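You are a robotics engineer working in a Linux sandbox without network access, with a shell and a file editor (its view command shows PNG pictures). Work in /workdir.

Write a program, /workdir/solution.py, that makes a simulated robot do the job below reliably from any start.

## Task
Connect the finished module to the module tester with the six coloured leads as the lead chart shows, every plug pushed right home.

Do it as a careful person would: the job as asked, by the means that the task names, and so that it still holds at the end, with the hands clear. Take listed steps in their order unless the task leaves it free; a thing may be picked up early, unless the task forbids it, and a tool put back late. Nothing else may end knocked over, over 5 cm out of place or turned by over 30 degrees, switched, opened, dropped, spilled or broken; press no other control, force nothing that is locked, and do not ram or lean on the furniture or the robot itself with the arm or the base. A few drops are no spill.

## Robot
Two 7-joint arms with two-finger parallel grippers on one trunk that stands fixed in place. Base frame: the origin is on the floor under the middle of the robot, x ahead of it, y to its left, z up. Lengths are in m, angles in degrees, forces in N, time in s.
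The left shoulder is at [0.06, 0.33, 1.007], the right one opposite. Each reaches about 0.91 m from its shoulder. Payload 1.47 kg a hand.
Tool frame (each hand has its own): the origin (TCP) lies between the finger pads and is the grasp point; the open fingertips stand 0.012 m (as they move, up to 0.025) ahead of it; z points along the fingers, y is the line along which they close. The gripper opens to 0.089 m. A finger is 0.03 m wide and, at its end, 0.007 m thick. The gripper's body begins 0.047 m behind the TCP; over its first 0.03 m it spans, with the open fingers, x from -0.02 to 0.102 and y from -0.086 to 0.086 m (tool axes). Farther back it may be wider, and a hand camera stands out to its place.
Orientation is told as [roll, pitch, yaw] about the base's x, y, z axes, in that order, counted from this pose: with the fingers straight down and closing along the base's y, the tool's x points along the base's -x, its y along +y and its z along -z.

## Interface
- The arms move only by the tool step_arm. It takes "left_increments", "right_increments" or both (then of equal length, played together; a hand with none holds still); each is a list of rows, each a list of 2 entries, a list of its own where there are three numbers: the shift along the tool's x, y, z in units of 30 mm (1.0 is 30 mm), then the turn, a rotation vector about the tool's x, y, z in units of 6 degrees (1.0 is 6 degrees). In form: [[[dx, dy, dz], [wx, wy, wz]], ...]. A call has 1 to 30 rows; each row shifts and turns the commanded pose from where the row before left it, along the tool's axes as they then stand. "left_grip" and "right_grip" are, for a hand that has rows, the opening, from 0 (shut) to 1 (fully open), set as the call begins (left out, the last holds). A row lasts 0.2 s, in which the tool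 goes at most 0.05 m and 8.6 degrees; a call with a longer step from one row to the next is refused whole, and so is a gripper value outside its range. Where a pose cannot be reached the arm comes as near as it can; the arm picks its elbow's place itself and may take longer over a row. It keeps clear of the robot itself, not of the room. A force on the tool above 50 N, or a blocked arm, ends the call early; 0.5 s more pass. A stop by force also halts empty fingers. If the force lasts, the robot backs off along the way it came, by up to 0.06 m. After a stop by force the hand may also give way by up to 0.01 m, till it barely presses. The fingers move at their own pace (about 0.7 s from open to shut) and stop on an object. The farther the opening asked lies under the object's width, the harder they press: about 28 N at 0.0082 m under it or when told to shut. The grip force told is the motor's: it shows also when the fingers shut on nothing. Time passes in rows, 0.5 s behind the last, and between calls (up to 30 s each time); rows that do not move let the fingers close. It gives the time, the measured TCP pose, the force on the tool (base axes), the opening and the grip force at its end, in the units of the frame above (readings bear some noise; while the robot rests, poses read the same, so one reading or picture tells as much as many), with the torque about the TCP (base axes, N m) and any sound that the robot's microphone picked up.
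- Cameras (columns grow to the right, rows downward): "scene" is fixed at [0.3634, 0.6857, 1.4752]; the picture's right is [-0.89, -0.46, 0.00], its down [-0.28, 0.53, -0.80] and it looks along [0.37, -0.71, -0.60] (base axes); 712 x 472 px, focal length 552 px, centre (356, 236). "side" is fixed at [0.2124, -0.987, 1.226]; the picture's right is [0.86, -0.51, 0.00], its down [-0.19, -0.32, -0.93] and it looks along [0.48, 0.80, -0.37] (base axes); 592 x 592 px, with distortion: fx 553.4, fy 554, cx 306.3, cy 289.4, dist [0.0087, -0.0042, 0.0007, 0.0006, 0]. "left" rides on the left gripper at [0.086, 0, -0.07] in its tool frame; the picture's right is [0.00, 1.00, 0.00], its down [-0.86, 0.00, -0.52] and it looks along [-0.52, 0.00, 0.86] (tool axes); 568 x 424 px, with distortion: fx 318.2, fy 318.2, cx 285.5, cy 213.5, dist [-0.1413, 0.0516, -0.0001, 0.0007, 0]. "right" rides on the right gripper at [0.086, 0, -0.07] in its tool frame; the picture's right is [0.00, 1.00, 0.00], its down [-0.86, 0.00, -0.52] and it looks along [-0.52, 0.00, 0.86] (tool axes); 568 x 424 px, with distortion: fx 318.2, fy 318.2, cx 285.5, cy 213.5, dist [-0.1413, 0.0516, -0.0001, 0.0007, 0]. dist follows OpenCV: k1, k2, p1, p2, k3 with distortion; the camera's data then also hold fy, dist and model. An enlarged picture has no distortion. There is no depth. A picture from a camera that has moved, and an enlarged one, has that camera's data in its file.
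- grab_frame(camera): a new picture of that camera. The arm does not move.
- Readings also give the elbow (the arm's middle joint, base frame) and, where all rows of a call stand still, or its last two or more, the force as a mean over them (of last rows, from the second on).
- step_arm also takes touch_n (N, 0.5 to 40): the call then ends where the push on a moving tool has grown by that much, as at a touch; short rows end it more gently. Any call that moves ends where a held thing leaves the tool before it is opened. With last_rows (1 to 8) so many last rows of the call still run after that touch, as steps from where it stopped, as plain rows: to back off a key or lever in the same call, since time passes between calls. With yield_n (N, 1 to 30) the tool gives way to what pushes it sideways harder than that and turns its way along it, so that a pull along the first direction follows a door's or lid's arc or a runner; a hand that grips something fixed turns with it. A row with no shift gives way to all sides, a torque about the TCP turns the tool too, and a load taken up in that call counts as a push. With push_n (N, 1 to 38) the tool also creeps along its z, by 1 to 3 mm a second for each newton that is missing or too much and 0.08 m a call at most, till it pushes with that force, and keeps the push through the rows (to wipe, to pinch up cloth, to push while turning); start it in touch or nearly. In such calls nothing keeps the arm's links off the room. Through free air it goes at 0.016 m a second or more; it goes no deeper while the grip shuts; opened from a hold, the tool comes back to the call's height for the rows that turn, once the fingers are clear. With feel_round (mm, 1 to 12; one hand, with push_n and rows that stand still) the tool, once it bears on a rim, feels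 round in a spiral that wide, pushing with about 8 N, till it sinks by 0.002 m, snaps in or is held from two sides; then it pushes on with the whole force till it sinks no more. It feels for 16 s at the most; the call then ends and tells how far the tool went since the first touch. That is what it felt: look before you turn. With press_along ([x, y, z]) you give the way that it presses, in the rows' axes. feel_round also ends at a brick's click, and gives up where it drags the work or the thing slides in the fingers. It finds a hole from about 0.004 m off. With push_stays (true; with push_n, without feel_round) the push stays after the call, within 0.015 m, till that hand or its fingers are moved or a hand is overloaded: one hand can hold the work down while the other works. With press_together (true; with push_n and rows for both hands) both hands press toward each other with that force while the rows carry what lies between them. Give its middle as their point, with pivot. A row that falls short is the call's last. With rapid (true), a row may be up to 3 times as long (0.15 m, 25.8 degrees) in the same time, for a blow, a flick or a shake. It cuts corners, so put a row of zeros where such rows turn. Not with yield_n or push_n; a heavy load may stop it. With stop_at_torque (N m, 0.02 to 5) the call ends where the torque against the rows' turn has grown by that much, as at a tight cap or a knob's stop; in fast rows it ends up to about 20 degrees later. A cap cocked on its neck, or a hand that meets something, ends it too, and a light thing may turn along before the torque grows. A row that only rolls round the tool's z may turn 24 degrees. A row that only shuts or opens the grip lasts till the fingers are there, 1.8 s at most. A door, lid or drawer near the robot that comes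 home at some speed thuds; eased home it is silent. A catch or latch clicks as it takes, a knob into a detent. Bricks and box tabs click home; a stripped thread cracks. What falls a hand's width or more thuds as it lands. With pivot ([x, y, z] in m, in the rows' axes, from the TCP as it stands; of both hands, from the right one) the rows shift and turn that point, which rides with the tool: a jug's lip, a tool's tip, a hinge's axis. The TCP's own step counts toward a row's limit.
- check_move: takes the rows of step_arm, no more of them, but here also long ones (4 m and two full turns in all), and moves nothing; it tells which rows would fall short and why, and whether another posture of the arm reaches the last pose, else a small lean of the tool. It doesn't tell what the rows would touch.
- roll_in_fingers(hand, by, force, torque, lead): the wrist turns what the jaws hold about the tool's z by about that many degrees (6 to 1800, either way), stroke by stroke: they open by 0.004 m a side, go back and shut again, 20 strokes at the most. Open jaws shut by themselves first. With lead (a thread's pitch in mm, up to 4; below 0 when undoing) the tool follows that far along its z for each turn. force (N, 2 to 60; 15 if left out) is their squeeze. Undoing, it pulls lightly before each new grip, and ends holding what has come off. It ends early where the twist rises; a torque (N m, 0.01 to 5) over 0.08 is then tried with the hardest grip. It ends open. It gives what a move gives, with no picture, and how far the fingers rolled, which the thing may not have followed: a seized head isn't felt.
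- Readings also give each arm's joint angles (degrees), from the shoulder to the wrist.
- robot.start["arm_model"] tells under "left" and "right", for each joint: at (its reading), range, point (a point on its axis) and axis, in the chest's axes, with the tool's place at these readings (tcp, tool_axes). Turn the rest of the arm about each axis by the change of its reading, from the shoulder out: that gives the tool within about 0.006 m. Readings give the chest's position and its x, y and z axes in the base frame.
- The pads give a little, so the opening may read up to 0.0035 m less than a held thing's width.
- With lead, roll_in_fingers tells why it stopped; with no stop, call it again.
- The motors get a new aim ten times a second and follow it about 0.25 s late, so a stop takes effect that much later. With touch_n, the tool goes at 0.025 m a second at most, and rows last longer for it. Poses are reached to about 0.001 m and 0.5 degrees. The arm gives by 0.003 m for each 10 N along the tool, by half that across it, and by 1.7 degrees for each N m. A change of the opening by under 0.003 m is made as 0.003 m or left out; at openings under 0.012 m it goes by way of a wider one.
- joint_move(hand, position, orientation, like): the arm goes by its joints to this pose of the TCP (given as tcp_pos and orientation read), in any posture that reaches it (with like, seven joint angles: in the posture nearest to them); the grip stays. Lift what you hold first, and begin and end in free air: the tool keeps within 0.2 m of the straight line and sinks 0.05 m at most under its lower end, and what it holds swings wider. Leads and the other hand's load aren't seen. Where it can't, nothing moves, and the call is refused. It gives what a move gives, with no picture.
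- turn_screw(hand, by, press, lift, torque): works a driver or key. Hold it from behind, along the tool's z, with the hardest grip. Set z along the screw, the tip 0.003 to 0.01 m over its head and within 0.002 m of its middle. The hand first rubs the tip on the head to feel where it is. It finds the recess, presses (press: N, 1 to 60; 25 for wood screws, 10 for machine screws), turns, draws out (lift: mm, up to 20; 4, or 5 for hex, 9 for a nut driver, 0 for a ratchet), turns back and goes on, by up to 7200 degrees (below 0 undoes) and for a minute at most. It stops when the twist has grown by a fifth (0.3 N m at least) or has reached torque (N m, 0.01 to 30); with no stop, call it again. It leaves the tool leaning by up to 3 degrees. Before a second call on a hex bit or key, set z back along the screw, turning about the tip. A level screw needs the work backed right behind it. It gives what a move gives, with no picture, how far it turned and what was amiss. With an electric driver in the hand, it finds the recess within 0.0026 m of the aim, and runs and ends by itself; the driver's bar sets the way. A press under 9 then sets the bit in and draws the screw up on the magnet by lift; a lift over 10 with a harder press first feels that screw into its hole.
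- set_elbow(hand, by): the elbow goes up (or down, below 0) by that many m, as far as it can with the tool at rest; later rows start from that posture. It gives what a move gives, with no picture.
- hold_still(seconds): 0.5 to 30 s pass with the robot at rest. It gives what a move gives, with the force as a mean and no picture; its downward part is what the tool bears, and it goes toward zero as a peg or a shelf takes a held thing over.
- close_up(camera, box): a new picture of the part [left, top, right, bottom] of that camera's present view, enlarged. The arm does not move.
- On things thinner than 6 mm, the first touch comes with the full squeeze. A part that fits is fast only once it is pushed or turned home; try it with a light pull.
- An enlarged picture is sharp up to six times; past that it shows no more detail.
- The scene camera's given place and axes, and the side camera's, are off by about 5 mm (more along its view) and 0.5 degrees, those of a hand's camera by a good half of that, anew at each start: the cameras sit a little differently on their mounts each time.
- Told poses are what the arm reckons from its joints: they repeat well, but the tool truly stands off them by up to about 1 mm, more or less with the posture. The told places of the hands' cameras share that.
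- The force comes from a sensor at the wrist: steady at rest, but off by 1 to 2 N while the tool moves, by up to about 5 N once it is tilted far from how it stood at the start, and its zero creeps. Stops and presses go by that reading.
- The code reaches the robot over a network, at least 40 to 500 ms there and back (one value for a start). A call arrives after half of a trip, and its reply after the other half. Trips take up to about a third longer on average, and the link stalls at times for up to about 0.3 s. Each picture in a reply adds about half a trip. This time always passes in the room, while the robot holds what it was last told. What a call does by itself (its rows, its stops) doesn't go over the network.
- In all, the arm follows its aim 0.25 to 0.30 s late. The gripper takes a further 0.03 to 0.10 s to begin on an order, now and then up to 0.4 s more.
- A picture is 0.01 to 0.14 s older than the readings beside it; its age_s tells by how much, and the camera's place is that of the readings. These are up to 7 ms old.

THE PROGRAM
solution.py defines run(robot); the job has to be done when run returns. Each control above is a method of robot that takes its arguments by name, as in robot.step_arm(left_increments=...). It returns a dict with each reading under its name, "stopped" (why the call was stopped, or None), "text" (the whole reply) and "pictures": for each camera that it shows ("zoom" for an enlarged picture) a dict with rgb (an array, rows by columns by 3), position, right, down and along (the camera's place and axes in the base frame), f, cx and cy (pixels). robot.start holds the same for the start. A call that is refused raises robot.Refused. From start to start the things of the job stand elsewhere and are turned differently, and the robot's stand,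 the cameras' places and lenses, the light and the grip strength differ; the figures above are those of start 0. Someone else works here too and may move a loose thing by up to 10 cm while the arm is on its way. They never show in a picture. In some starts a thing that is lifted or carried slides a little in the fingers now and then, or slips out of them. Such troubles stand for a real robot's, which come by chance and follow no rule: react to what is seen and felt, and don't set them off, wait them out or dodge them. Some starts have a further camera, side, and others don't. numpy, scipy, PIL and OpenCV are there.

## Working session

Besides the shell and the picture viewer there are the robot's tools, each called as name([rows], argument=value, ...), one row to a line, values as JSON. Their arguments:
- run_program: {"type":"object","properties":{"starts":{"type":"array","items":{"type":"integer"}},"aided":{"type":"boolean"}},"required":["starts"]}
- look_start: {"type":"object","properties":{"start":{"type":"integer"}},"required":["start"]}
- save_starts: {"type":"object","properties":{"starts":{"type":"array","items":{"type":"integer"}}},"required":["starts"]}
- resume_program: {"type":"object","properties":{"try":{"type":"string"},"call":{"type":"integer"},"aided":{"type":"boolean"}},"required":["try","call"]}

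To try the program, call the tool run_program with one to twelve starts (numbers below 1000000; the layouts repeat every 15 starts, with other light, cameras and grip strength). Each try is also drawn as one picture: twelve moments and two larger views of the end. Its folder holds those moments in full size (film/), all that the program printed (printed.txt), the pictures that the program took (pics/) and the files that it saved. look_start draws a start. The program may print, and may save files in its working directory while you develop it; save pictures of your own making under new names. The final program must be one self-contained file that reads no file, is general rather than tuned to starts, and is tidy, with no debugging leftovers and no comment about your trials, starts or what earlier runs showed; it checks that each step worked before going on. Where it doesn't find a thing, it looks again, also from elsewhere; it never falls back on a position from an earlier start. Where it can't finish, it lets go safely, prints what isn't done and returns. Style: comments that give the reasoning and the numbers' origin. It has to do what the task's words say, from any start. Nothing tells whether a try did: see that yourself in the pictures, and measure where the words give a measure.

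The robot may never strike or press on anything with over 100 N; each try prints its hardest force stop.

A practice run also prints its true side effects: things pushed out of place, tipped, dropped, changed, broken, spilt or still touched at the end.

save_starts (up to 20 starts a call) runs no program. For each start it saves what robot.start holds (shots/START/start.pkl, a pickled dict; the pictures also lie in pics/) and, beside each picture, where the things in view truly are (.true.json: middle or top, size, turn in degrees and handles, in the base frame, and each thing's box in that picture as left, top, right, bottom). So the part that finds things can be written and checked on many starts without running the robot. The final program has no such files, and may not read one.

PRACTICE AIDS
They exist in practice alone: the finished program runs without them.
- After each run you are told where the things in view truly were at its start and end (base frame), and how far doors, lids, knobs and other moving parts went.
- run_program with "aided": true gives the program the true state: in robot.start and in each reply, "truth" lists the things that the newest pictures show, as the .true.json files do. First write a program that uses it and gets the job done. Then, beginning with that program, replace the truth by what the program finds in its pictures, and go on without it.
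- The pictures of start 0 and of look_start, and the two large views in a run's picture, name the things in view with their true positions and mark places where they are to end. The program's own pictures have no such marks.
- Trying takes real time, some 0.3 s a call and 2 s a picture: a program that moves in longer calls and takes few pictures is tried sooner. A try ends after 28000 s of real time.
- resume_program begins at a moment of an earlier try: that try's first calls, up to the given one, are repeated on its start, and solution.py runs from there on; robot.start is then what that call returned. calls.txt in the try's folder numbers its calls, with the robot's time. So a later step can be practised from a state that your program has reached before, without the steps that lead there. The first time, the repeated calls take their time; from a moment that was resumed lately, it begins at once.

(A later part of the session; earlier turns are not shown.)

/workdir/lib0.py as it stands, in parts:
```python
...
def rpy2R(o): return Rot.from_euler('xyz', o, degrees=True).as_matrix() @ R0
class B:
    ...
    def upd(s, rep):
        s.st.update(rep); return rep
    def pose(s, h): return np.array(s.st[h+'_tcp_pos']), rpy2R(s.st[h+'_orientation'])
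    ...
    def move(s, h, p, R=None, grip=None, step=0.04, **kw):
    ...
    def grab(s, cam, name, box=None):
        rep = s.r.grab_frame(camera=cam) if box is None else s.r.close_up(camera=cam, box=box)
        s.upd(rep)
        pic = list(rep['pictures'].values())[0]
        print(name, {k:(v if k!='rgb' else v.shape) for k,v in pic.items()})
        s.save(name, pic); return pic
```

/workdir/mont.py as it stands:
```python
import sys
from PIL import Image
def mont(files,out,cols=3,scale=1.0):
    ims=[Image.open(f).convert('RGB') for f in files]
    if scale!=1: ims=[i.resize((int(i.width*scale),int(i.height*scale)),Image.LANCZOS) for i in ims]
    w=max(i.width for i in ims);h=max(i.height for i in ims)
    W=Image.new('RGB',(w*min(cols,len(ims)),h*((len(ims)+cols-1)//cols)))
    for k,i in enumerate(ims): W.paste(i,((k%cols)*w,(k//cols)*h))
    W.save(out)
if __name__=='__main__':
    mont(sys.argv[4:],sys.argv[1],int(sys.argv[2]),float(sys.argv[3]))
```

View /workdir/v/m.png

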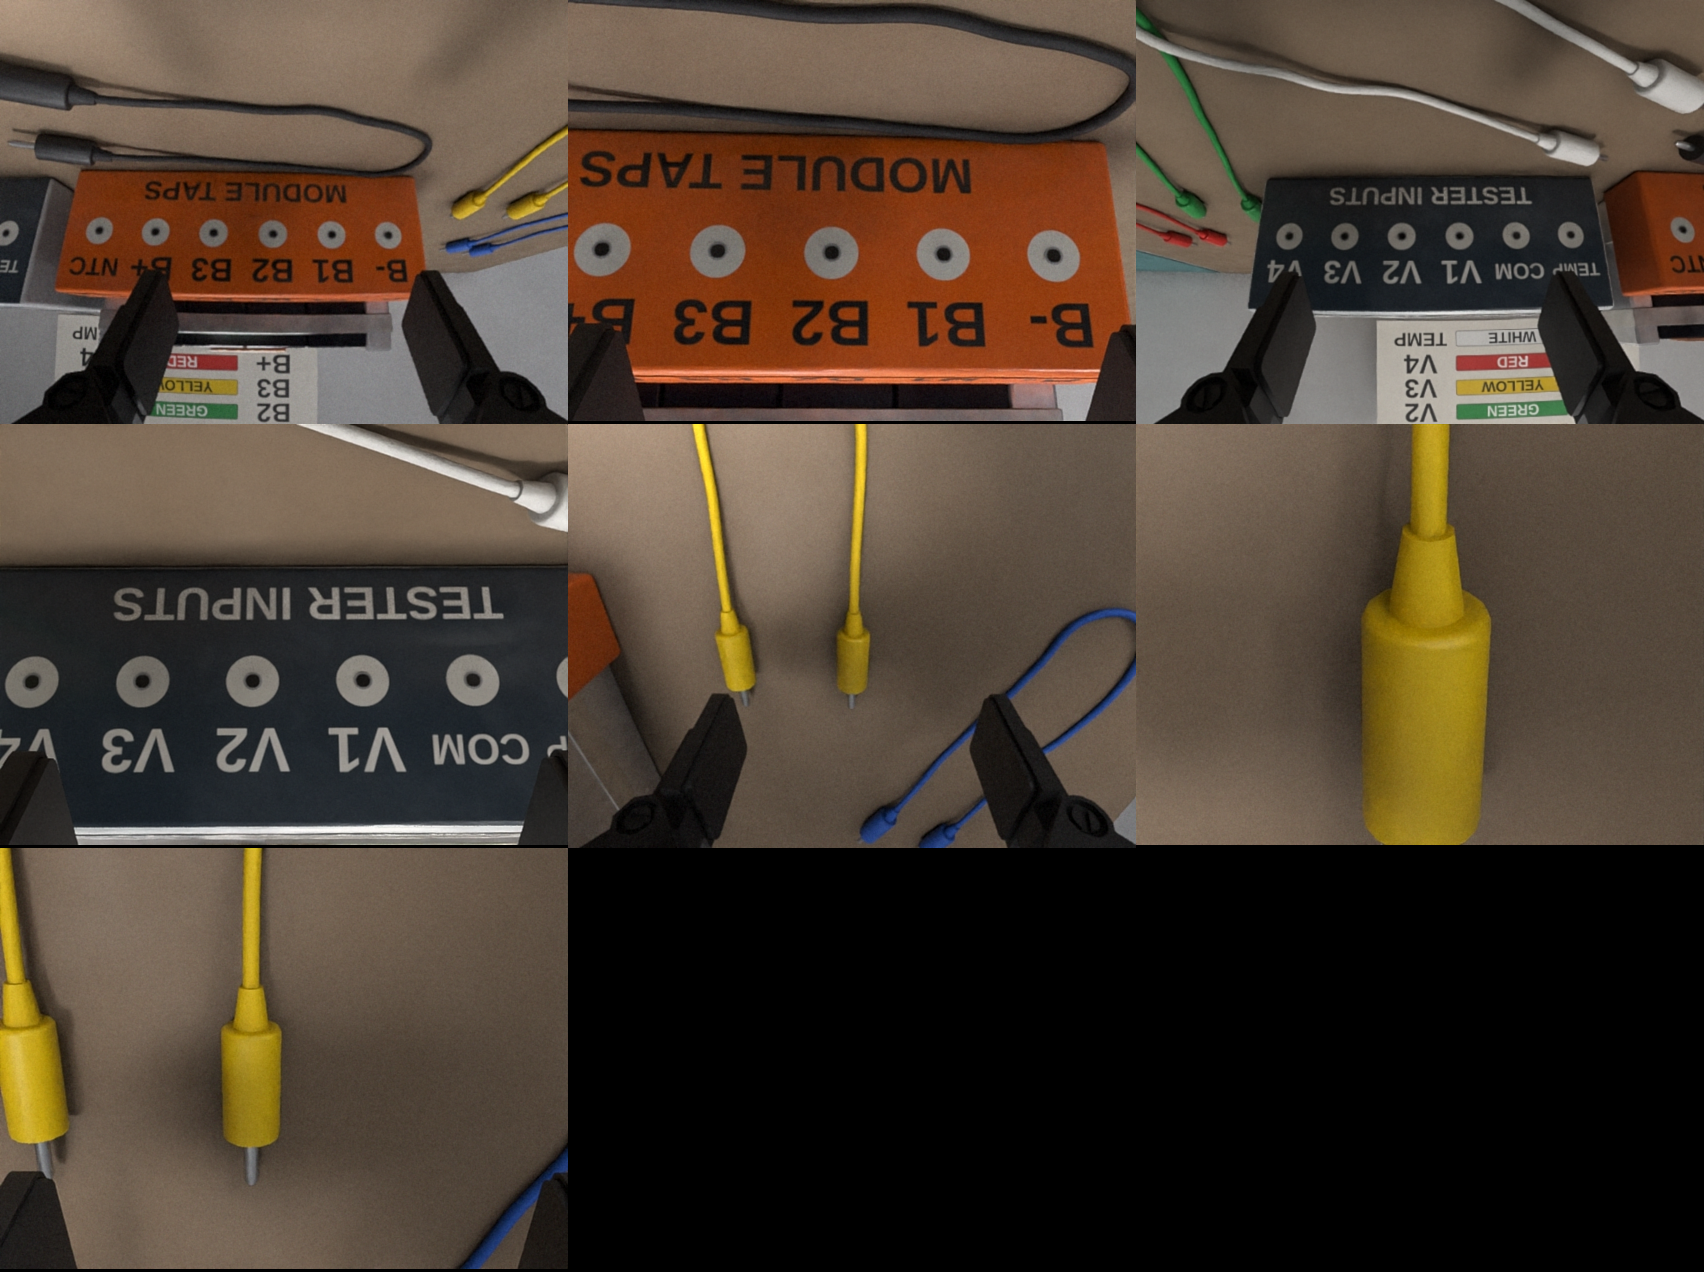

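```bash
cd /workdir; cat > t1.py <<'EOF'
import pickle, numpy as np, cv2
def load(n): return pickle.load(open(n,'rb'))[0]
def ray(p,uv):
    uv=np.atleast_2d(np.array(uv,float))
    K=np.array([[p['f'],0,p['cx']],[0,p.get('fy',p['f']),p['cy']],[0,0,1]])
    n=cv2.undistortPoints(uv[:,None],K,np.array(p.get('dist',np.zeros(5))))[:,0]
    return n[:,:1]*p['right']+n[:,1:]*p['down']+p['along']
def hitz(p,uv,z):
    d=ray(p,uv); return p['position']+d*((z-p['position'][2])/d[:,2:])
p=load('runs/002_start0/plug3.pkl')
# ortho at z=0.7475
xs=np.arange(0.69,0.78,0.0001); ys=np.arange(0.225,0.257,0.0001)
X,Y=np.meshgrid(xs,ys); P=np.stack([X,Y,np.full_like(X,0.7475)],-1)-p['position']
u=p['cx']+p['f']*(P@p['right'])/(P@p['along']); v=p['cy']+p['f']*(P@p['down'])/(P@p['along'])
im=cv2.remap(p['rgb'],u.astype('f4'),v.astype('f4'),cv2.INTER_CUBIC)
for i in range(0,900,100): cv2.line(im,(i,0),(i,20),(255,255,255)); cv2.putText(im,f'{xs[i]:.2f}',(i,35),0,0.4,(255,255,255))
cv2.imwrite('v/m.png',im[...,::-1])
m=(im[...,0].astype(int)-im[...,2])>70
for i in range(100,900,20): print(round(xs[i],3), m[40:,i].sum()/10, end=' | ')
for n in ('mod1','tes1','mod2','tes2'):
    p=load(f'runs/002_start0/{n}.pkl'); g=p['rgb'].min(2)
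    m=(g>85).astype('u1'); cs,h=cv2.findContours(m,cv2.RETR_CCOMP,cv2.CHAIN_APPROX_NONE)
    print(n)
    for c,hh in zip(cs,h[0]):
        if hh[3]<0 and hh[2]>=0 and len(c)>30:
            e=cv2.fitEllipse(c)
            if abs(cv2.contourArea(c)/(np.pi*e[1][0]*e[1][1]/4)-1)<0.03 and e[1][0]/e[1][1]>0.7: 
                d=ray(p,e[0])[0]; t=(0.7825-p['position'][2])/d[2]
                print('  ',np.round(e[0],1),np.round(e[1],1),np.round(p['position']+t*d,4), round((max(e[1])+1)/p['f']*t*1000,2))
EOF
python3 t1.py
```

```text
0.7 4.0 | 0.702 3.9 | 0.704 4.0 | 0.706 4.2 | 0.708 6.3 | 0.71 6.8 | 0.712 7.3 | 0.714 7.9 | 0.716 12.1 | 0.718 14.5 | 0.72 14.6 | 0.722 14.5 | 0.724 14.4 | 0.726 14.4 | 0.728 14.4 | 0.73 14.5 | 0.732 14.4 | 0.734 14.3 | 0.736 14.1 | 0.738 14.3 | 0.74 14.2 | 0.742 14.2 | 0.744 14.1 | 0.746 14.0 | 0.748 12.2 | 0.75 0.9 | 0.752 0.0 | 0.754 0.0 | 0.756 0.0 | 0.758 0.0 | 0.76 0.0 | 0.762 0.0 | 0.764 0.0 | 0.766 0.0 | 0.768 0.0 | 0.77 0.0 | 0.772 0.0 | 0.774 0.0 | 0.776 0.0 | 0.778 0.0 | mod1
   [387.8 235. ] [23.5 26.1] [0.6961 0.1015 0.7825] 18.22
   [331.  234.4] [25.  26.5] [0.6941 0.0621 0.7825] 18.35
   [272.7 233.8] [24.7 25.5] [0.6925 0.0231 0.7825] 17.53
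   [213.  232.6] [24.5 26.1] [ 0.6901 -0.0162  0.7825] 17.71
   [155.3 231.4] [23.7 26.7] [ 0.688  -0.0547  0.7825] 17.92
   [ 99.  230.2] [22.4 26.5] [ 0.6861 -0.0938  0.7825] 17.6
tes1
   [384.7 270.7] [13.8 14.9] [ 0.8657 -0.1499  0.7825] 18.72
   [265.3 236. ] [24.6 26.1] [ 0.7005 -0.2834  0.7825] 18.58
   [379.6 235.1] [24. 26.] [ 0.6988 -0.2045  0.7825] 18.43
   [323.1 235.6] [24.8 26.4] [ 0.6995 -0.2438  0.7825] 18.74
   [434.2 234.5] [22.3 25.8] [ 0.6983 -0.1652  0.7825] 18.28
   [546.2 229.7] [18.4 25.3] [ 0.6883 -0.0852  0.7825] 17.17
mod2
   [485.3 255.7] [47.7 53.8] [0.697  0.102  0.7825] 19.48
   [374.9 254. ] [49.5 53. ] [0.695  0.0624 0.7825] 19.02
   [263.1 252.5] [50.3 52.3] [0.6931 0.0231 0.7825] 18.59
   [149.1 251. ] [50.1 54.1] [ 0.6912 -0.0162  0.7825] 19.02
   [ 33.8 249.3] [49.3 56.8] [ 0.6891 -0.0551  0.7825] 19.76
tes2
   [483.  324.8] [28.6 31.6] [ 0.8647 -0.1492  0.7825] 20.16
   [142.3 257.3] [48.2 52.5] [ 0.7008 -0.3228  0.7825] 19.3
   [ 31.5 257.6] [46.8 54.1] [ 0.7012 -0.3629  0.7825] 19.92
   [252.1 256.8] [50. 52.] [ 0.7001 -0.2832  0.7825] 19.06
   [472.3 255.9] [48.5 53.9] [ 0.6989 -0.2042  0.7825] 19.66
   [362.3 256.2] [49.7 52.5] [ 0.6993 -0.2436  0.7825] 19.19
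```

View /workdir/v/m.png

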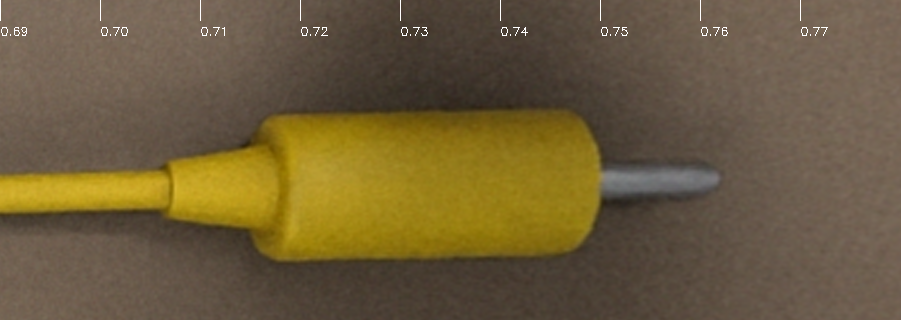

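```bash
cd /workdir; sed -i 's/print(name, {k:(v if k!=.rgb. else v.shape) for k,v in pic.items()})/pass/' lib0.py
cat lib0.py > solution.py; cat >> solution.py <<'EOF'
def ori(yaw,th): return Rot.from_euler('z',yaw,degrees=True).as_matrix()@rpy2R([0,-th,0])
def run(robot):
    b = B(robot)
    for h,y in (('left',0.0),('right',-0.265)):
        for i,(p,yaw,th) in enumerate([([0.58,0,0.87],0,35),([0.62,0,0.82],0,25),([0.62,0.05,0.84],-25,25),([0.62,-0.05,0.84],25,25),([0.64,0,0.86],0,5)]):
            b.move(h,[p[0],p[1]+y,p[2]],ori(yaw,th))
            print(b.st[h+'_joint angles'])
            b.r.hold_still(seconds=0.5)
            b.grab(h,f'cal_{h}{i}')
        b.move(h,[0.5,0.25 if h=='left' else -0.5,0.95],ori(0,10))
    h='left'
    R=ori(-1,10); c=np.array([0.731-0.004,0.241,0.7475])
    b.move(h,c-R[:,2]*0.018+[0,0,0.05],R,grip=0.35)
    b.grab(h,'pre')
    b.move(h,c-R[:,2]*0.018+[0,0,0.008],R)
    rep=b.move(h,c-R[:,2]*0.018+[0,0,-0.008],R,touch_n=3,step=0.002)
    print(rep['text'])
    p,_=b.pose(h)
    b.move(h,p+[0,0,0.002],R)
    rep=b.move(h,p+[0,0,0.002],R,grip=0)
    b.grab(h,'held0',[189,190,379,332])
    b.grab('scene','s0')
    b.move(h,p+[0,0,0.05],R)
    b.grab(h,'held1',[189,190,379,332])
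    b.move(h,[0.62,0.2,0.83],R)
    b.grab('scene','s1')
    R=ori(-3,10)
    b.move(h,[0.62,-0.013,0.83],R)
    b.move(h,[0.64,-0.013,p[2]+0.002+0.035],R)
    b.grab('scene','s2')
    b.grab(h,'held2')
    b.grab(h,'held3',[189,190,379,332])
    print(b.st['text'])
EOF
```

```text
(no output)
```

run_program(starts=[0])

```text
start 0: the program ran to its end; ended at 50 s after 49 calls; force stops 0; side effects: eol yellow a is still touched; picture: runs/003_start0/film.png
truly, at the start (base frame, m): black test lead middle [0.645, 0.029, 0.743]; black test plug middle [0.639, -0.101, 0.747], turned 160.0 degrees; black test plug middle [0.586, -0.082, 0.747], turned 160.0 degrees; blue test lead middle [0.79, 0.343, 0.743]; blue test plug middle [0.913, 0.308, 0.747], turned -119.0 degrees; blue test plug middle [0.887, 0.259, 0.747], turned -119.0 degrees; green test lead middle [0.614, -0.412, 0.745]; green test plug middle [0.74, -0.418, 0.747], turned -102.0 degrees; green test plug middle [0.73, -0.472, 0.747], turned -104.0 degrees; yellow test lead middle [0.608, 0.215, 0.743]; yellow test plug middle [0.734, 0.241, 0.747], turned -91.0 degrees; yellow test plug middle [0.733, 0.185, 0.747], turned -91.0 degrees; red test lead middle [0.721, -0.57, 0.743]; red test plug middle [0.84, -0.521, 0.747], turned -80.0 degrees; red test plug middle [0.849, -0.577, 0.747], turned -80.0 degrees; white test lead middle [0.566, -0.29, 0.744]
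truly, at the end (base frame, m): black test lead middle [0.645, 0.029, 0.743]; black test plug middle [0.639, -0.101, 0.747], turned 160.0 degrees; black test plug middle [0.586, -0.082, 0.747], turned 160.0 degrees; blue test lead middle [0.79, 0.343, 0.743]; blue test plug middle [0.913, 0.308, 0.747], turned -119.0 degrees; blue test plug middle [0.887, 0.259, 0.747], turned -119.0 degrees; green test lead middle [0.614, -0.412, 0.745]; green test plug middle [0.74, -0.418, 0.747], turned -102.0 degrees; green test plug middle [0.73, -0.472, 0.747], turned -104.0 degrees; yellow test lead middle [0.543, 0.055, 0.75]; yellow test plug middle [0.65, -0.014, 0.782], turned -94.0 degrees; yellow test plug middle [0.634, 0.162, 0.748], turned -42.0 degrees; red test lead middle [0.721, -0.57, 0.743]; red test plug middle [0.84, -0.521, 0.747], turned -80.0 degrees; red test plug middle [0.849, -0.577, 0.747], turned -80.0 degrees; white test lead middle [0.566, -0.29, 0.744]
ht [ 0.62  -0.315  0.84 ] err [ 0.2  1.1 -0.3] 0.36 F [-0.1, 0.0, 0.0] w 0.0889 0.1 None [] clk 29.0
[-110.8, -61.3, 96.4, 120.5, 93.4, 64.8, 98.9]
move right [ 0.64  -0.265  0.86 ] err [ 0.3 -1.1 -0.3] 0.6 F [-0.1, 0.2, 0.1] w 0.0889 0.0 None [] clk 32.1
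[-115.6, -67.7, 94.5, 98.1, 70.6, 78.6, 148.6]
move right [ 0.5  -0.5   0.95] err [ 0.6 -0.9 -1.1] 0.45 F [-0.5, -0.3, -0.2] w 0.0889 0.1 None [] clk 35.7
move left [0.7239 0.2411 0.8152] err [-0.2 -0.6 -0.4] 0.21 F [0.3, 0.0, -0.1] w 0.0308 0.1 None [] clk 37.9
move left [0.7239 0.2411 0.7732] err [0.9 0.9 0.8] 0.29 F [0.0, 0.0, 0.4] w 0.0308 0.1 None [] clk 39.3
move left [0.7239 0.2411 0.7572] err [ 1.  -0.7  9.8] 0.39 F [0.4, 0.1, 0.8] w 0.0308 0.1 stopped in row 6 (left hand): the force on the tool changed by as much as was asked; the commanded pose now lies on the row's line, as far along as the tool got [] clk 41.2
clock: 41.2
left_tcp_pos: [0.7249, 0.2404, 0.767]
left_orientation: [-0.1, -10.2, -1.3]
left_ft_force: [0.4, 0.1, 0.8]
left_ft_torque: [0.01, 0.08, 0.0]
left_width: 0.0308
left_grasp_force: 0.1
left_joint angles: [3.5, 46.5, 5.6, 86.2, -8.3, 37.6, -168.2]
left_elbow: [0.3079, 0.3099, 1.1712]
right_tcp_pos: [0.5007, -0.5011, 0.9488]
right_orientation: [0.0, -10.2, 0.2]
right_ft_force: [-0.5, 0.3, 0.5]
right_ft_torque: [-0.04, -0.06, 0.0]
right_width: 0.0889
right_grasp_force: 0.1
right_joint angles: [-118.9, -55.6, 75.1, 122.7, 62.8, 78.4, 114.4]
right_elbow: [0.218, -0.1501, 1.1841]
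left joints allow a turn about the tool's z of: [30.0, -360.0]
chest position: [0.0001, -0.0001, 1.007]
chest axes: [[1.0, 0.0, 0.0], [0.0, 1.0, 0.0], [0.0, 0.0, 1.0]]
stopped in row 6 (left hand): the force on the tool changed by as much as was asked; the commanded pose now lies on the row's line, as far along as the tool got
move left [0.7249 0.2404 0.769 ] err [-0.1 -0.2  0.4] 0.29 F [0.4, -0.1, 0.0] w 0.0308 0.0 None [] clk 42.0
move left [0.7249 0.2404 0.769 ] err [-0.5  0.4 -0.4] 0.47 F [-0.1, -0.1, 1.2] w 0.0147 27.6 None [] clk 42.9
move left [0.7249 0.2404 0.817 ] err [-0.6  0.2 -0.2] 0.33 F [0.2, -0.1, -0.4] w 0.0147 27.8 None [] clk 44.4
move left [0.62 0.2  0.83] err [ 1.1 -0.8 -0.4] 0.28 F [0.5, -0.6, 0.0] w 0.0147 27.4 None [] clk 46.0
move left [ 0.62  -0.013  0.83 ] err [-0.1  0.2  0.4] 0.35 F [0.9, 0.0, -0.2] w 0.0147 27.8 None [] clk 48.1
move left [ 0.64  -0.013  0.804] err [ 0.3 -1.   3. ] 0.62 F [0.5, -0.5, 1.0] w 0.0147 27.9 None [] clk 48.9
2.88 times; it has an f, cx and cy of its own
```

```bash
cd /workdir; head -24 runs/003_start0/printed.txt | cut -c1-150; python3 mont.py v/m.png 3 0.9 $(ls runs/003_start0/pics/*.png | tail -8)
```

```text
move left [0.58 0.   0.87] err [-0.1  0.1  0.8] 0.34 F [1.4, -0.6, 0.4] w 0.0889 0.0 None [] clk 2.3
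[47.6, 21.9, -14.1, 115.6, -46.6, 20.1, -103.0]
move left [0.62 0.   0.82] err [ 0.6 -1.7  0.4] 0.5 F [0.5, -0.9, 1.0] w 0.0889 0.0 None [] clk 4.6
[34.4, 33.5, -2.4, 103.3, -29.7, 24.4, -122.5]
move left [0.62 0.05 0.84] err [ 0.1  1.6 -0.4] 0.22 F [1.0, 0.1, 0.2] w 0.0889 0.0 None [] clk 7.6
[10.0, 27.2, 16.0, 113.7, -23.5, 16.2, -160.9]
move left [ 0.62 -0.05  0.84] err [-0.3  0.4  0.1] 0.23 F [0.5, -0.5, 0.3] w 0.0889 0.0 None [] clk 11.1
[45.6, 41.3, -7.5, 84.3, -25.0, 46.6, -98.7]
move left [0.64 0.   0.86] err [-0.7 -0.6 -0.5] 0.56 F [0.0, -0.2, 0.0] w 0.0889 0.0 None [] clk 14.0
[23.9, 41.6, 9.2, 76.8, -9.8, 57.6, -144.7]
move left [0.5  0.25 0.95] err [ 0.  -0.3  1.6] 0.5 F [0.6, -0.1, 0.5] w 0.0889 0.0 None [] clk 17.8
move right [ 0.58  -0.265  0.87 ] err [ 0.1 -0.2  0.2] 0.22 F [-0.4, 0.3, 0.1] w 0.0889 0.2 None [] clk 20.4
[-101.5, -21.2, 117.9, 135.2, 77.8, 5.6, 127.3]
move right [ 0.62  -0.265  0.82 ] err [ 0.3  0.3 -0.9] 0.28 F [-0.2, 0.0, 0.4] w 0.0889 0.1 None [] clk 22.8
[-112.9, -38.6, 121.3, 122.5, 70.2, 24.5, 139.1]
move right [ 0.62  -0.215  0.84 ] err [-0.8 -2.1  0.5] 0.8 F [-0.6, 0.1, -0.1] w 0.0889 0.1 None [] clk 25.6
[-93.0, -76.3, 93.8, 116.4, 81.4, 55.5, 175.4]
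move right [ 0.62  -0.315  0.84 ] err [ 0.2  1.1 -0.3] 0.36 F [-0.1, 0.0, 0.0] w 0.0889 0.1 None [] clk 29.0
[-110.8, -61.3, 96.4, 120.5, 93.4, 64.8, 98.9]
move right [ 0.64  -0.265  0.86 ] err [ 0.3 -1.1 -0.3] 0.6 F [-0.1, 0.2, 0.1] w 0.0889 0.0 None [] clk 32.1
[-115.6, -67.7, 94.5, 98.1, 70.6, 78.6, 148.6]
move right [ 0.5  -0.5   0.95] err [ 0.6 -0.9 -1.1] 0.45 F [-0.5, -0.3, -0.2] w 0.0889 0.1 None [] clk 35.7
move left [0.7239 0.2411 0.8152] err [-0.2 -0.6 -0.4] 0.21 F [0.3, 0.0, -0.1] w 0.0308 0.1 None [] clk 37.9
move left [0.7239 0.2411 0.7732] err [0.9 0.9 0.8] 0.29 F [0.0, 0.0, 0.4] w 0.0308 0.1 None [] clk 39.3
```

View /workdir/v/m.png

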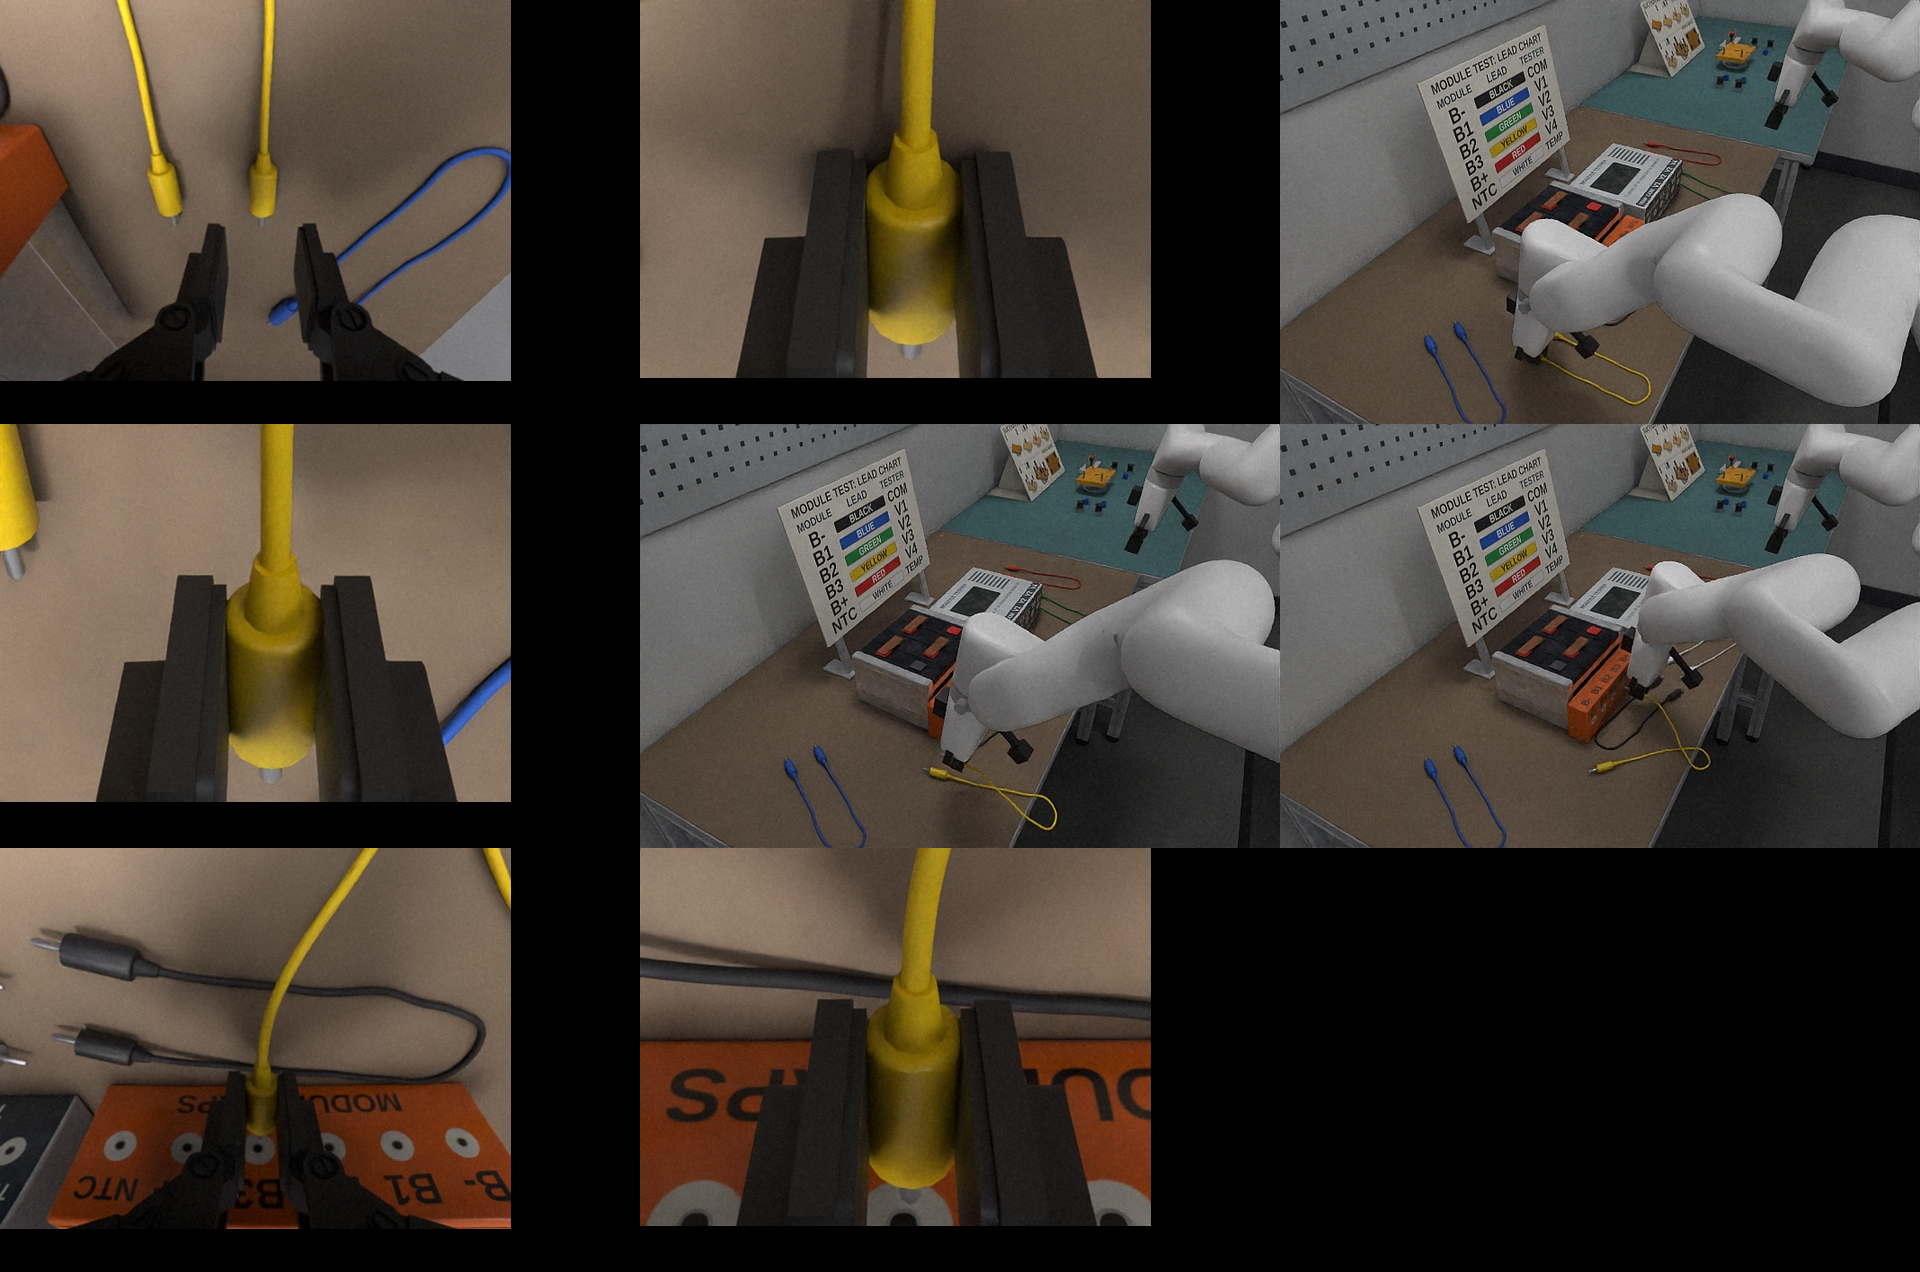

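```bash
cd /workdir; cat > dev.py <<'EOF'
import pickle, numpy as np, cv2
from scipy.spatial.transform import Rotation as Rot
from scipy.optimize import least_squares
R0 = np.diag([-1., 1., -1.])
def rpy2R(o): return Rot.from_euler('xyz', o, degrees=True).as_matrix() @ R0
def load(n): return pickle.load(open(n,'rb'))
def norm(p,uv):
    uv=np.atleast_2d(np.array(uv,float))
    K=np.array([[p['f'],0,p['cx']],[0,p.get('fy',p['f']),p['cy']],[0,0,1]])
    return cv2.undistortPointsIter(uv[:,None],K,np.array(p.get('dist',np.zeros(5))),None,None,(3,30,1e-9))[:,0]
def ray(p,uv):
    n=norm(p,uv)
    return n[:,:1]*p['right']+n[:,1:]*p['down']+p['along']
def rings(p):
    g=cv2.GaussianBlur(p['rgb'],(0,0),0.7).min(2); out=[]
    for th in range(40,160,10):
        m=(g>th).astype('u1'); cs,h=cv2.findContours(m,cv2.RETR_CCOMP,cv2.CHAIN_APPROX_NONE)
        for c,hh in zip(cs,h[0]):
            if hh[3]<0 and hh[2]>=0 and len(c)>30:
                e=cv2.fitEllipse(c); hole=cs[hh[2]]
                a=cv2.contourArea(c)
                if abs(a/(np.pi*e[1][0]*e[1][1]/4)-1)<0.03 and e[1][0]/e[1][1]>0.4 and 0.03<cv2.contourArea(hole)/a<0.25 and np.linalg.norm(hole[:,0].mean(0)-e[0])<2:
                    out.append((*e[0],e[1][1]+1))
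    out=np.array(out); res=[]
    while len(out):
        k=np.linalg.norm(out[:,:2]-out[0,:2],axis=1)<4
        if k.sum()>1: res.append(np.median(out[k],0))
        out=out[~k]
    return np.array(res)
EOF
cat > t2.py <<'EOF'
from dev import *
for h,y0 in (('left',0.003),('right',-0.264)):
    obs=[]
    for i in range(5):
        p,st=load(f'runs/003_start0/cal_{h}{i}.pkl')
        r=rings(p); n=norm(p,r[:,:2]); d=ray(p,r[:,:2])
        P=p['position']+d*((0.7825-p['position'][2])/d[:,2:])
        k=(P[:,1]-y0)/0.039+2.5
        ok=(abs(k-np.round(k))<0.3)&(k>-0.5)&(k<5.5)
        Rc=np.array([p['right'],p['down'],p['along']]).T; u,_,v=np.linalg.svd(Rc); Rc=u@v
        Rt=rpy2R(st[h+'_orientation']); 
        print(i,np.round(k[ok]), 'cam in tool',np.round(Rt.T@(p['position']-st[h+'_tcp_pos'])*1000,1), np.round(Rot.from_matrix(Rt.T@Rc).as_euler('xyz',degrees=True),2))
        obs.append((p['position'],Rc,n[ok],np.round(k[ok])-2.5,r[ok,2]))
    def f(x,pr=False):
        res=[]
        for j,(c,Rc,n,k,dia) in enumerate(obs):
            e=x[11+6*j:17+6*j]
            P=x[:3]+np.outer(k*x[4],[-np.sin(x[3]),np.cos(x[3]),0])
            c2=c+Rc@x[5:8]+e[:3]; R2=Rc@Rot.from_rotvec(x[8:11]+e[3:]).as_matrix()
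            q=(P-c2)@R2; r=(q[:,:2]/q[:,2:]-n)*318; res.append(r.ravel()/0.15)
            res.append(e[:3]/0.0003); res.append(e[3:]/0.001)
            if pr: print(np.round(r.std(),2),np.round(e[:3]*1000,2),np.round(np.degrees(e[3:]),2), np.round(dia*q[:,2]/318*1000,1))
        res.append(x[5:8]/0.003); res.append(x[8:11]/0.006)
        return np.concatenate(res)
    s=least_squares(f,np.r_[0.69,y0,0.7825,0,0.039,np.zeros(36)],x_scale=0.001)
    sd=np.sqrt(np.diag(np.linalg.inv(s.jac.T@s.jac)))
    f(s.x,True)
    print(h,np.round(s.x[:11]*1000,2),'\n sd',np.round(sd[:11]*1000,2))
EOF
python3 t2.py
```

```text
0 [5. 4. 3. 2. 1. 0.] cam in tool [ 87.3   0.4 -69.7] [-31.27  -0.16  89.95]
1 [4. 3. 2. 1.] cam in tool [ 87.5   1.4 -69.2] [-31.09  -0.09  90.  ]
2 [1. 2. 3. 4. 5.] cam in tool [ 86.9  -0.4 -70.2] [-31.19  -0.1   90.07]
3 [4. 3. 2. 1. 0.] cam in tool [ 86.8  -0.1 -69.7] [-31.06  -0.13  89.96]
4 [5. 4. 3. 2. 1. 0.] cam in tool [ 86.6   0.1 -70. ] [-3.119e+01 -2.000e-02  8.987e+01]
0.09 [-0.08  0.11 -0.06] [0.01 0.03 0.02] [18.5 18.3 18.6 18.2 18.1 18.2]
0.09 [-0.24  0.07  0.15] [-0.01 -0.01 -0.02] [18.5 18.2 17.7 18.2]
0.09 [ 0.17 -0.03 -0.15] [ 0.   -0.01 -0.  ] [18.2 18.3 18.2 17.8 18.3]
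0.1 [ 0.19 -0.02  0.08] [-0.02  0.01 -0.01] [18.6 18.2 18.3 17.9 18.3]
0.14 [-0.04 -0.13 -0.02] [ 0.   -0.02  0.01] [18.8 18.4 18.5 18.1 18.5 18.4]
left [682.82   2.98 784.54 -44.09  38.01  -0.82  -1.22  -2.48  -4.24  -2.72
  -2.07] 
 sd [0.5  0.59 0.89 3.1  0.22 0.88 0.81 1.45 2.02 2.47 1.87]
0 [1. 0. 3. 2. 5. 4.] cam in tool [ 86.6  -0.7 -70. ] [-3.116e+01 -3.000e-02  8.991e+01]
1 [2. 1. 3. 4.] cam in tool [ 86.8  -1.2 -70.6] [-3.125e+01  8.000e-02  8.991e+01]
2 [2. 3. 4. 5. 1.] cam in tool [ 85.9  -0.9 -69.9] [-3.102e+01  2.000e-02  8.986e+01]
3 [2. 1. 0. 4. 3.] cam in tool [ 87.2  -0.7 -70.4] [-31.14  -0.18  90.16]
4 [2. 1. 3. 0. 4. 5.] cam in tool [ 86.6  -1.  -69.9] [-3.125e+01  4.000e-02  8.987e+01]
0.11 [ 0.02 -0.07 -0.06] [ 0.01 -0.02  0.  ] [18.4 18.3 18.7 18.6 19.  18.7]
0.05 [-0.11 -0.03  0.04] [-0.    0.    0.01] [18.  18.1 18.1 18.5]
0.13 [ 0.02 -0.02 -0.16] [ 0.02 -0.01  0.01] [18.4 18.3 18.4 18.5 18.2]
0.13 [0.03 0.03 0.08] [-0.02  0.02  0.  ] [18.6 18.4 18.1 18.9 18.5]
0.18 [0.05 0.1  0.09] [-0.01  0.   -0.02] [18.2 18.2 18.4 19.6 18.5 18.9]
right [ 6.8772e+02 -2.6519e+02  7.8536e+02 -2.6400e+00  3.7890e+01 -7.8000e-01
 -1.0100e+00 -2.8400e+00 -2.3800e+00 -1.7600e+00  5.6000e+00] 
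 sd [0.51 0.6  0.88 3.08 0.22 0.88 0.81 1.46 2.05 2.45 1.85]
```

```bash
cd /workdir; cat lib0.py > solution.py; cat >> solution.py <<'EOF'
def ori(yaw,th): return Rot.from_euler('z',yaw,degrees=True).as_matrix()@rpy2R([0,-th,0])
def run(robot):
    b = B(robot); h='left'
    b.upd(robot.hold_still(seconds=1))
    p,R=b.pose(h); print(p,b.st['left_orientation'])
    def rel(d,n=1,**kw):
        d=np.array(d)/1000
        rep=b.upd(robot.step_arm(left_increments=[[(R.T@d/n/0.03).tolist(),[0,0,0]]]*n+[[[0,0,0],[0,0,0]]]*2,**kw))
        t=[x for x in rep.get('truth',[]) if x['name']=='yellow test plug']
        print(np.round(d*1000,1),np.round((b.pose(h)[0]-p)*1000,1),rep['left_ft_force'],rep['left_ft_torque'],rep['left_width'],rep['stopped'],[l for l in rep['text'].split('\n')[19:] if 'chest' not in l])
    rel([0,-2,3])
    b.grab(h,'a',[189,240,379,382])
    for i in range(13): rel([2,-0.09,0])
    b.grab(h,'b',[189,240,379,382])
    b.grab('side','c',[200,250,350,400])
    rel([0,0,0],left_grip=0.3)
    b.grab(h,'b',[189,240,379,382])
    rel([0,0,40],2)
    b.grab(h,'b',[189,140,379,282])
EOF
```

```text
(no output)
```

resume_program(try="003_start0", call=46)

```text
start 0: the program ran to its end; ended at 73 s after 22 calls; force stops 0; side effects: eol module is still touched; picture: runs/004_start0/film.png
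truly, at the start (base frame, m): black test lead middle [0.645, 0.029, 0.743]; black test plug middle [0.639, -0.101, 0.747], turned 160.0 degrees; black test plug middle [0.586, -0.082, 0.747], turned 160.0 degrees; blue test lead middle [0.79, 0.343, 0.743]; blue test plug middle [0.913, 0.308, 0.747], turned -119.0 degrees; blue test plug middle [0.887, 0.259, 0.747], turned -119.0 degrees; green test lead middle [0.614, -0.412, 0.745]; green test plug middle [0.74, -0.418, 0.747], turned -102.0 degrees; green test plug middle [0.73, -0.472, 0.747], turned -104.0 degrees; yellow test lead middle [0.608, 0.215, 0.743]; yellow test plug middle [0.734, 0.241, 0.747], turned -91.0 degrees; yellow test plug middle [0.733, 0.185, 0.747], turned -91.0 degrees; red test lead middle [0.721, -0.57, 0.743]; red test plug middle [0.84, -0.521, 0.747], turned -80.0 degrees; red test plug middle [0.849, -0.577, 0.747], turned -80.0 degrees; white test lead middle [0.566, -0.29, 0.744]
truly, at the end (base frame, m): black test lead middle [0.645, 0.029, 0.743]; black test plug middle [0.639, -0.101, 0.747], turned 160.0 degrees; black test plug middle [0.586, -0.082, 0.747], turned 160.0 degrees; blue test lead middle [0.79, 0.343, 0.743]; blue test plug middle [0.913, 0.308, 0.747], turned -119.0 degrees; blue test plug middle [0.887, 0.259, 0.747], turned -119.0 degrees; green test lead middle [0.614, -0.412, 0.745]; green test plug middle [0.74, -0.418, 0.747], turned -102.0 degrees; green test plug middle [0.73, -0.472, 0.747], turned -104.0 degrees; yellow test lead middle [0.556, 0.045, 0.752]; yellow test plug middle [0.67, -0.016, 0.785], turned -93.0 degrees; yellow test plug middle [0.633, 0.16, 0.748], turned -37.0 degrees; red test lead middle [0.721, -0.57, 0.743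]; red test plug middle [0.84, -0.521, 0.747], turned -80.0 degrees; red test plug middle [0.849, -0.577, 0.747], turned -80.0 degrees; white test lead middle [0.566, -0.29, 0.744]
[ 0.6397 -0.0127  0.8039] [-0.2, -10.1, -3.4]
[ 0. -2.  3.] [ 0.1 -2.2  2.9] [0.6, -0.2, -0.3] [0.04, 0.09, 0.0] 0.0147 None ["left joints allow a turn about the tool's z of: [40.0, -350.0]"]
[ 2.  -0.1  0. ] [ 2.3 -2.4  2.8] [0.3, -0.4, 0.0] [0.09, 0.05, 0.01] 0.0147 None ["left joints allow a turn about the tool's z of: [40.0, -350.0]"]
[ 2.  -0.1  0. ] [ 3.7 -2.8  2.6] [0.4, -0.3, 0.0] [0.05, 0.07, 0.0] 0.0147 None ["left joints allow a turn about the tool's z of: [40.0, -350.0]"]
[ 2.  -0.1  0. ] [ 6.1 -2.4  2.7] [0.0, 0.3, 0.2] [0.06, 0.06, 0.02] 0.0147 None ["left joints allow a turn about the tool's z of: [40.0, -350.0]"]
[ 2.  -0.1  0. ] [ 7.9 -1.8  3. ] [-0.9, 1.2, 0.5] [0.1, 0.1, 0.06] 0.0147 None ["left joints allow a turn about the tool's z of: [40.0, -350.0]"]
[ 2.  -0.1  0. ] [ 9.  -2.2  2.6] [-3.6, 2.3, 0.8] [0.11, 0.08, 0.08] 0.0147 None ["left joints allow a turn about the tool's z of: [40.0, -350.0]"]
[ 2.  -0.1  0. ] [10.2 -2.3  2.8] [-5.8, 3.4, 2.1] [0.12, 0.11, 0.13] 0.0147 None ["left joints allow a turn about the tool's z of: [40.0, -350.0]"]
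[ 2.  -0.1  0. ] [13.5 -2.1  2.8] [-2.9, 2.8, 1.4] [0.09, 0.08, 0.1] 0.0147 None ["left joints allow a turn about the tool's z of: [40.0, -350.0]"]
[ 2.  -0.1  0. ] [14.4 -2.5  2.8] [-6.0, 3.6, 2.3] [0.09, 0.09, 0.11] 0.0147 None ["left joints allow a turn about the tool's z of: [40.0, -350.0]"]
[ 2.  -0.1  0. ] [15.1 -2.4  3. ] [-8.6, 4.7, 3.6] [0.16, 0.16, 0.16] 0.0147 None ["left joints allow a turn about the tool's z of: [40.0, -350.0]"]
[ 2.  -0.1  0. ] [15.9 -2.5  3. ] [-10.9, 5.3, 3.9] [0.15, 0.2, 0.17] 0.0147 None ["left joints allow a turn about the tool's z of: [40.0, -350.0]"]
[ 2.  -0.1  0. ] [16.7 -2.7  3. ] [-14.0, 6.3, 5.2] [0.25, 0.25, 0.22] 0.0147 None ["left joints allow a turn about the tool's z of: [40.0, -350.0]"]
[ 2.  -0.1  0. ] [20.9 -2.7  3.2] [-9.3, 4.0, 3.7] [0.16, 0.21, 0.14] 0.0147 None ["left joints allow a turn about the tool's z of: [40.0, -350.0]", 'heard: snap']
[ 2.  -0.1  0. ] [21.1 -2.9  3.3] [-15.6, 7.1, 6.2] [0.22, 0.29, 0.23] 0.0147 None ["left joints allow a turn about the tool's z of: [40.0, -350.0]"]
[0. 0. 0.] [21.  -2.8  3.3] [0.2, -0.3, 0.7] [0.05, 0.05, 0.01] 0.0262 None ["left joints allow a turn about the tool's z of: [40.0, -350.0]"]
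[ 0.  0. 40.] [23.3 -4.1 38.9] [-3.9, -0.1, -3.3] [-0.03, 0.18, 0.07] 0.0262 None ["left joints allow a turn about the tool's z of: [40.0, -350.0]"]
```

```bash
cd /workdir; ls runs/004_start0/pics/*.png; python3 mont.py v/m.png 3 0.9 $(ls runs/004_start0/pics/*.png | tail -5)
```

```text
runs/004_start0/pics/058_zoom.png
runs/004_start0/pics/076_zoom.png
runs/004_start0/pics/077_zoom.png
runs/004_start0/pics/079_zoom.png
runs/004_start0/pics/081_zoom.png
```

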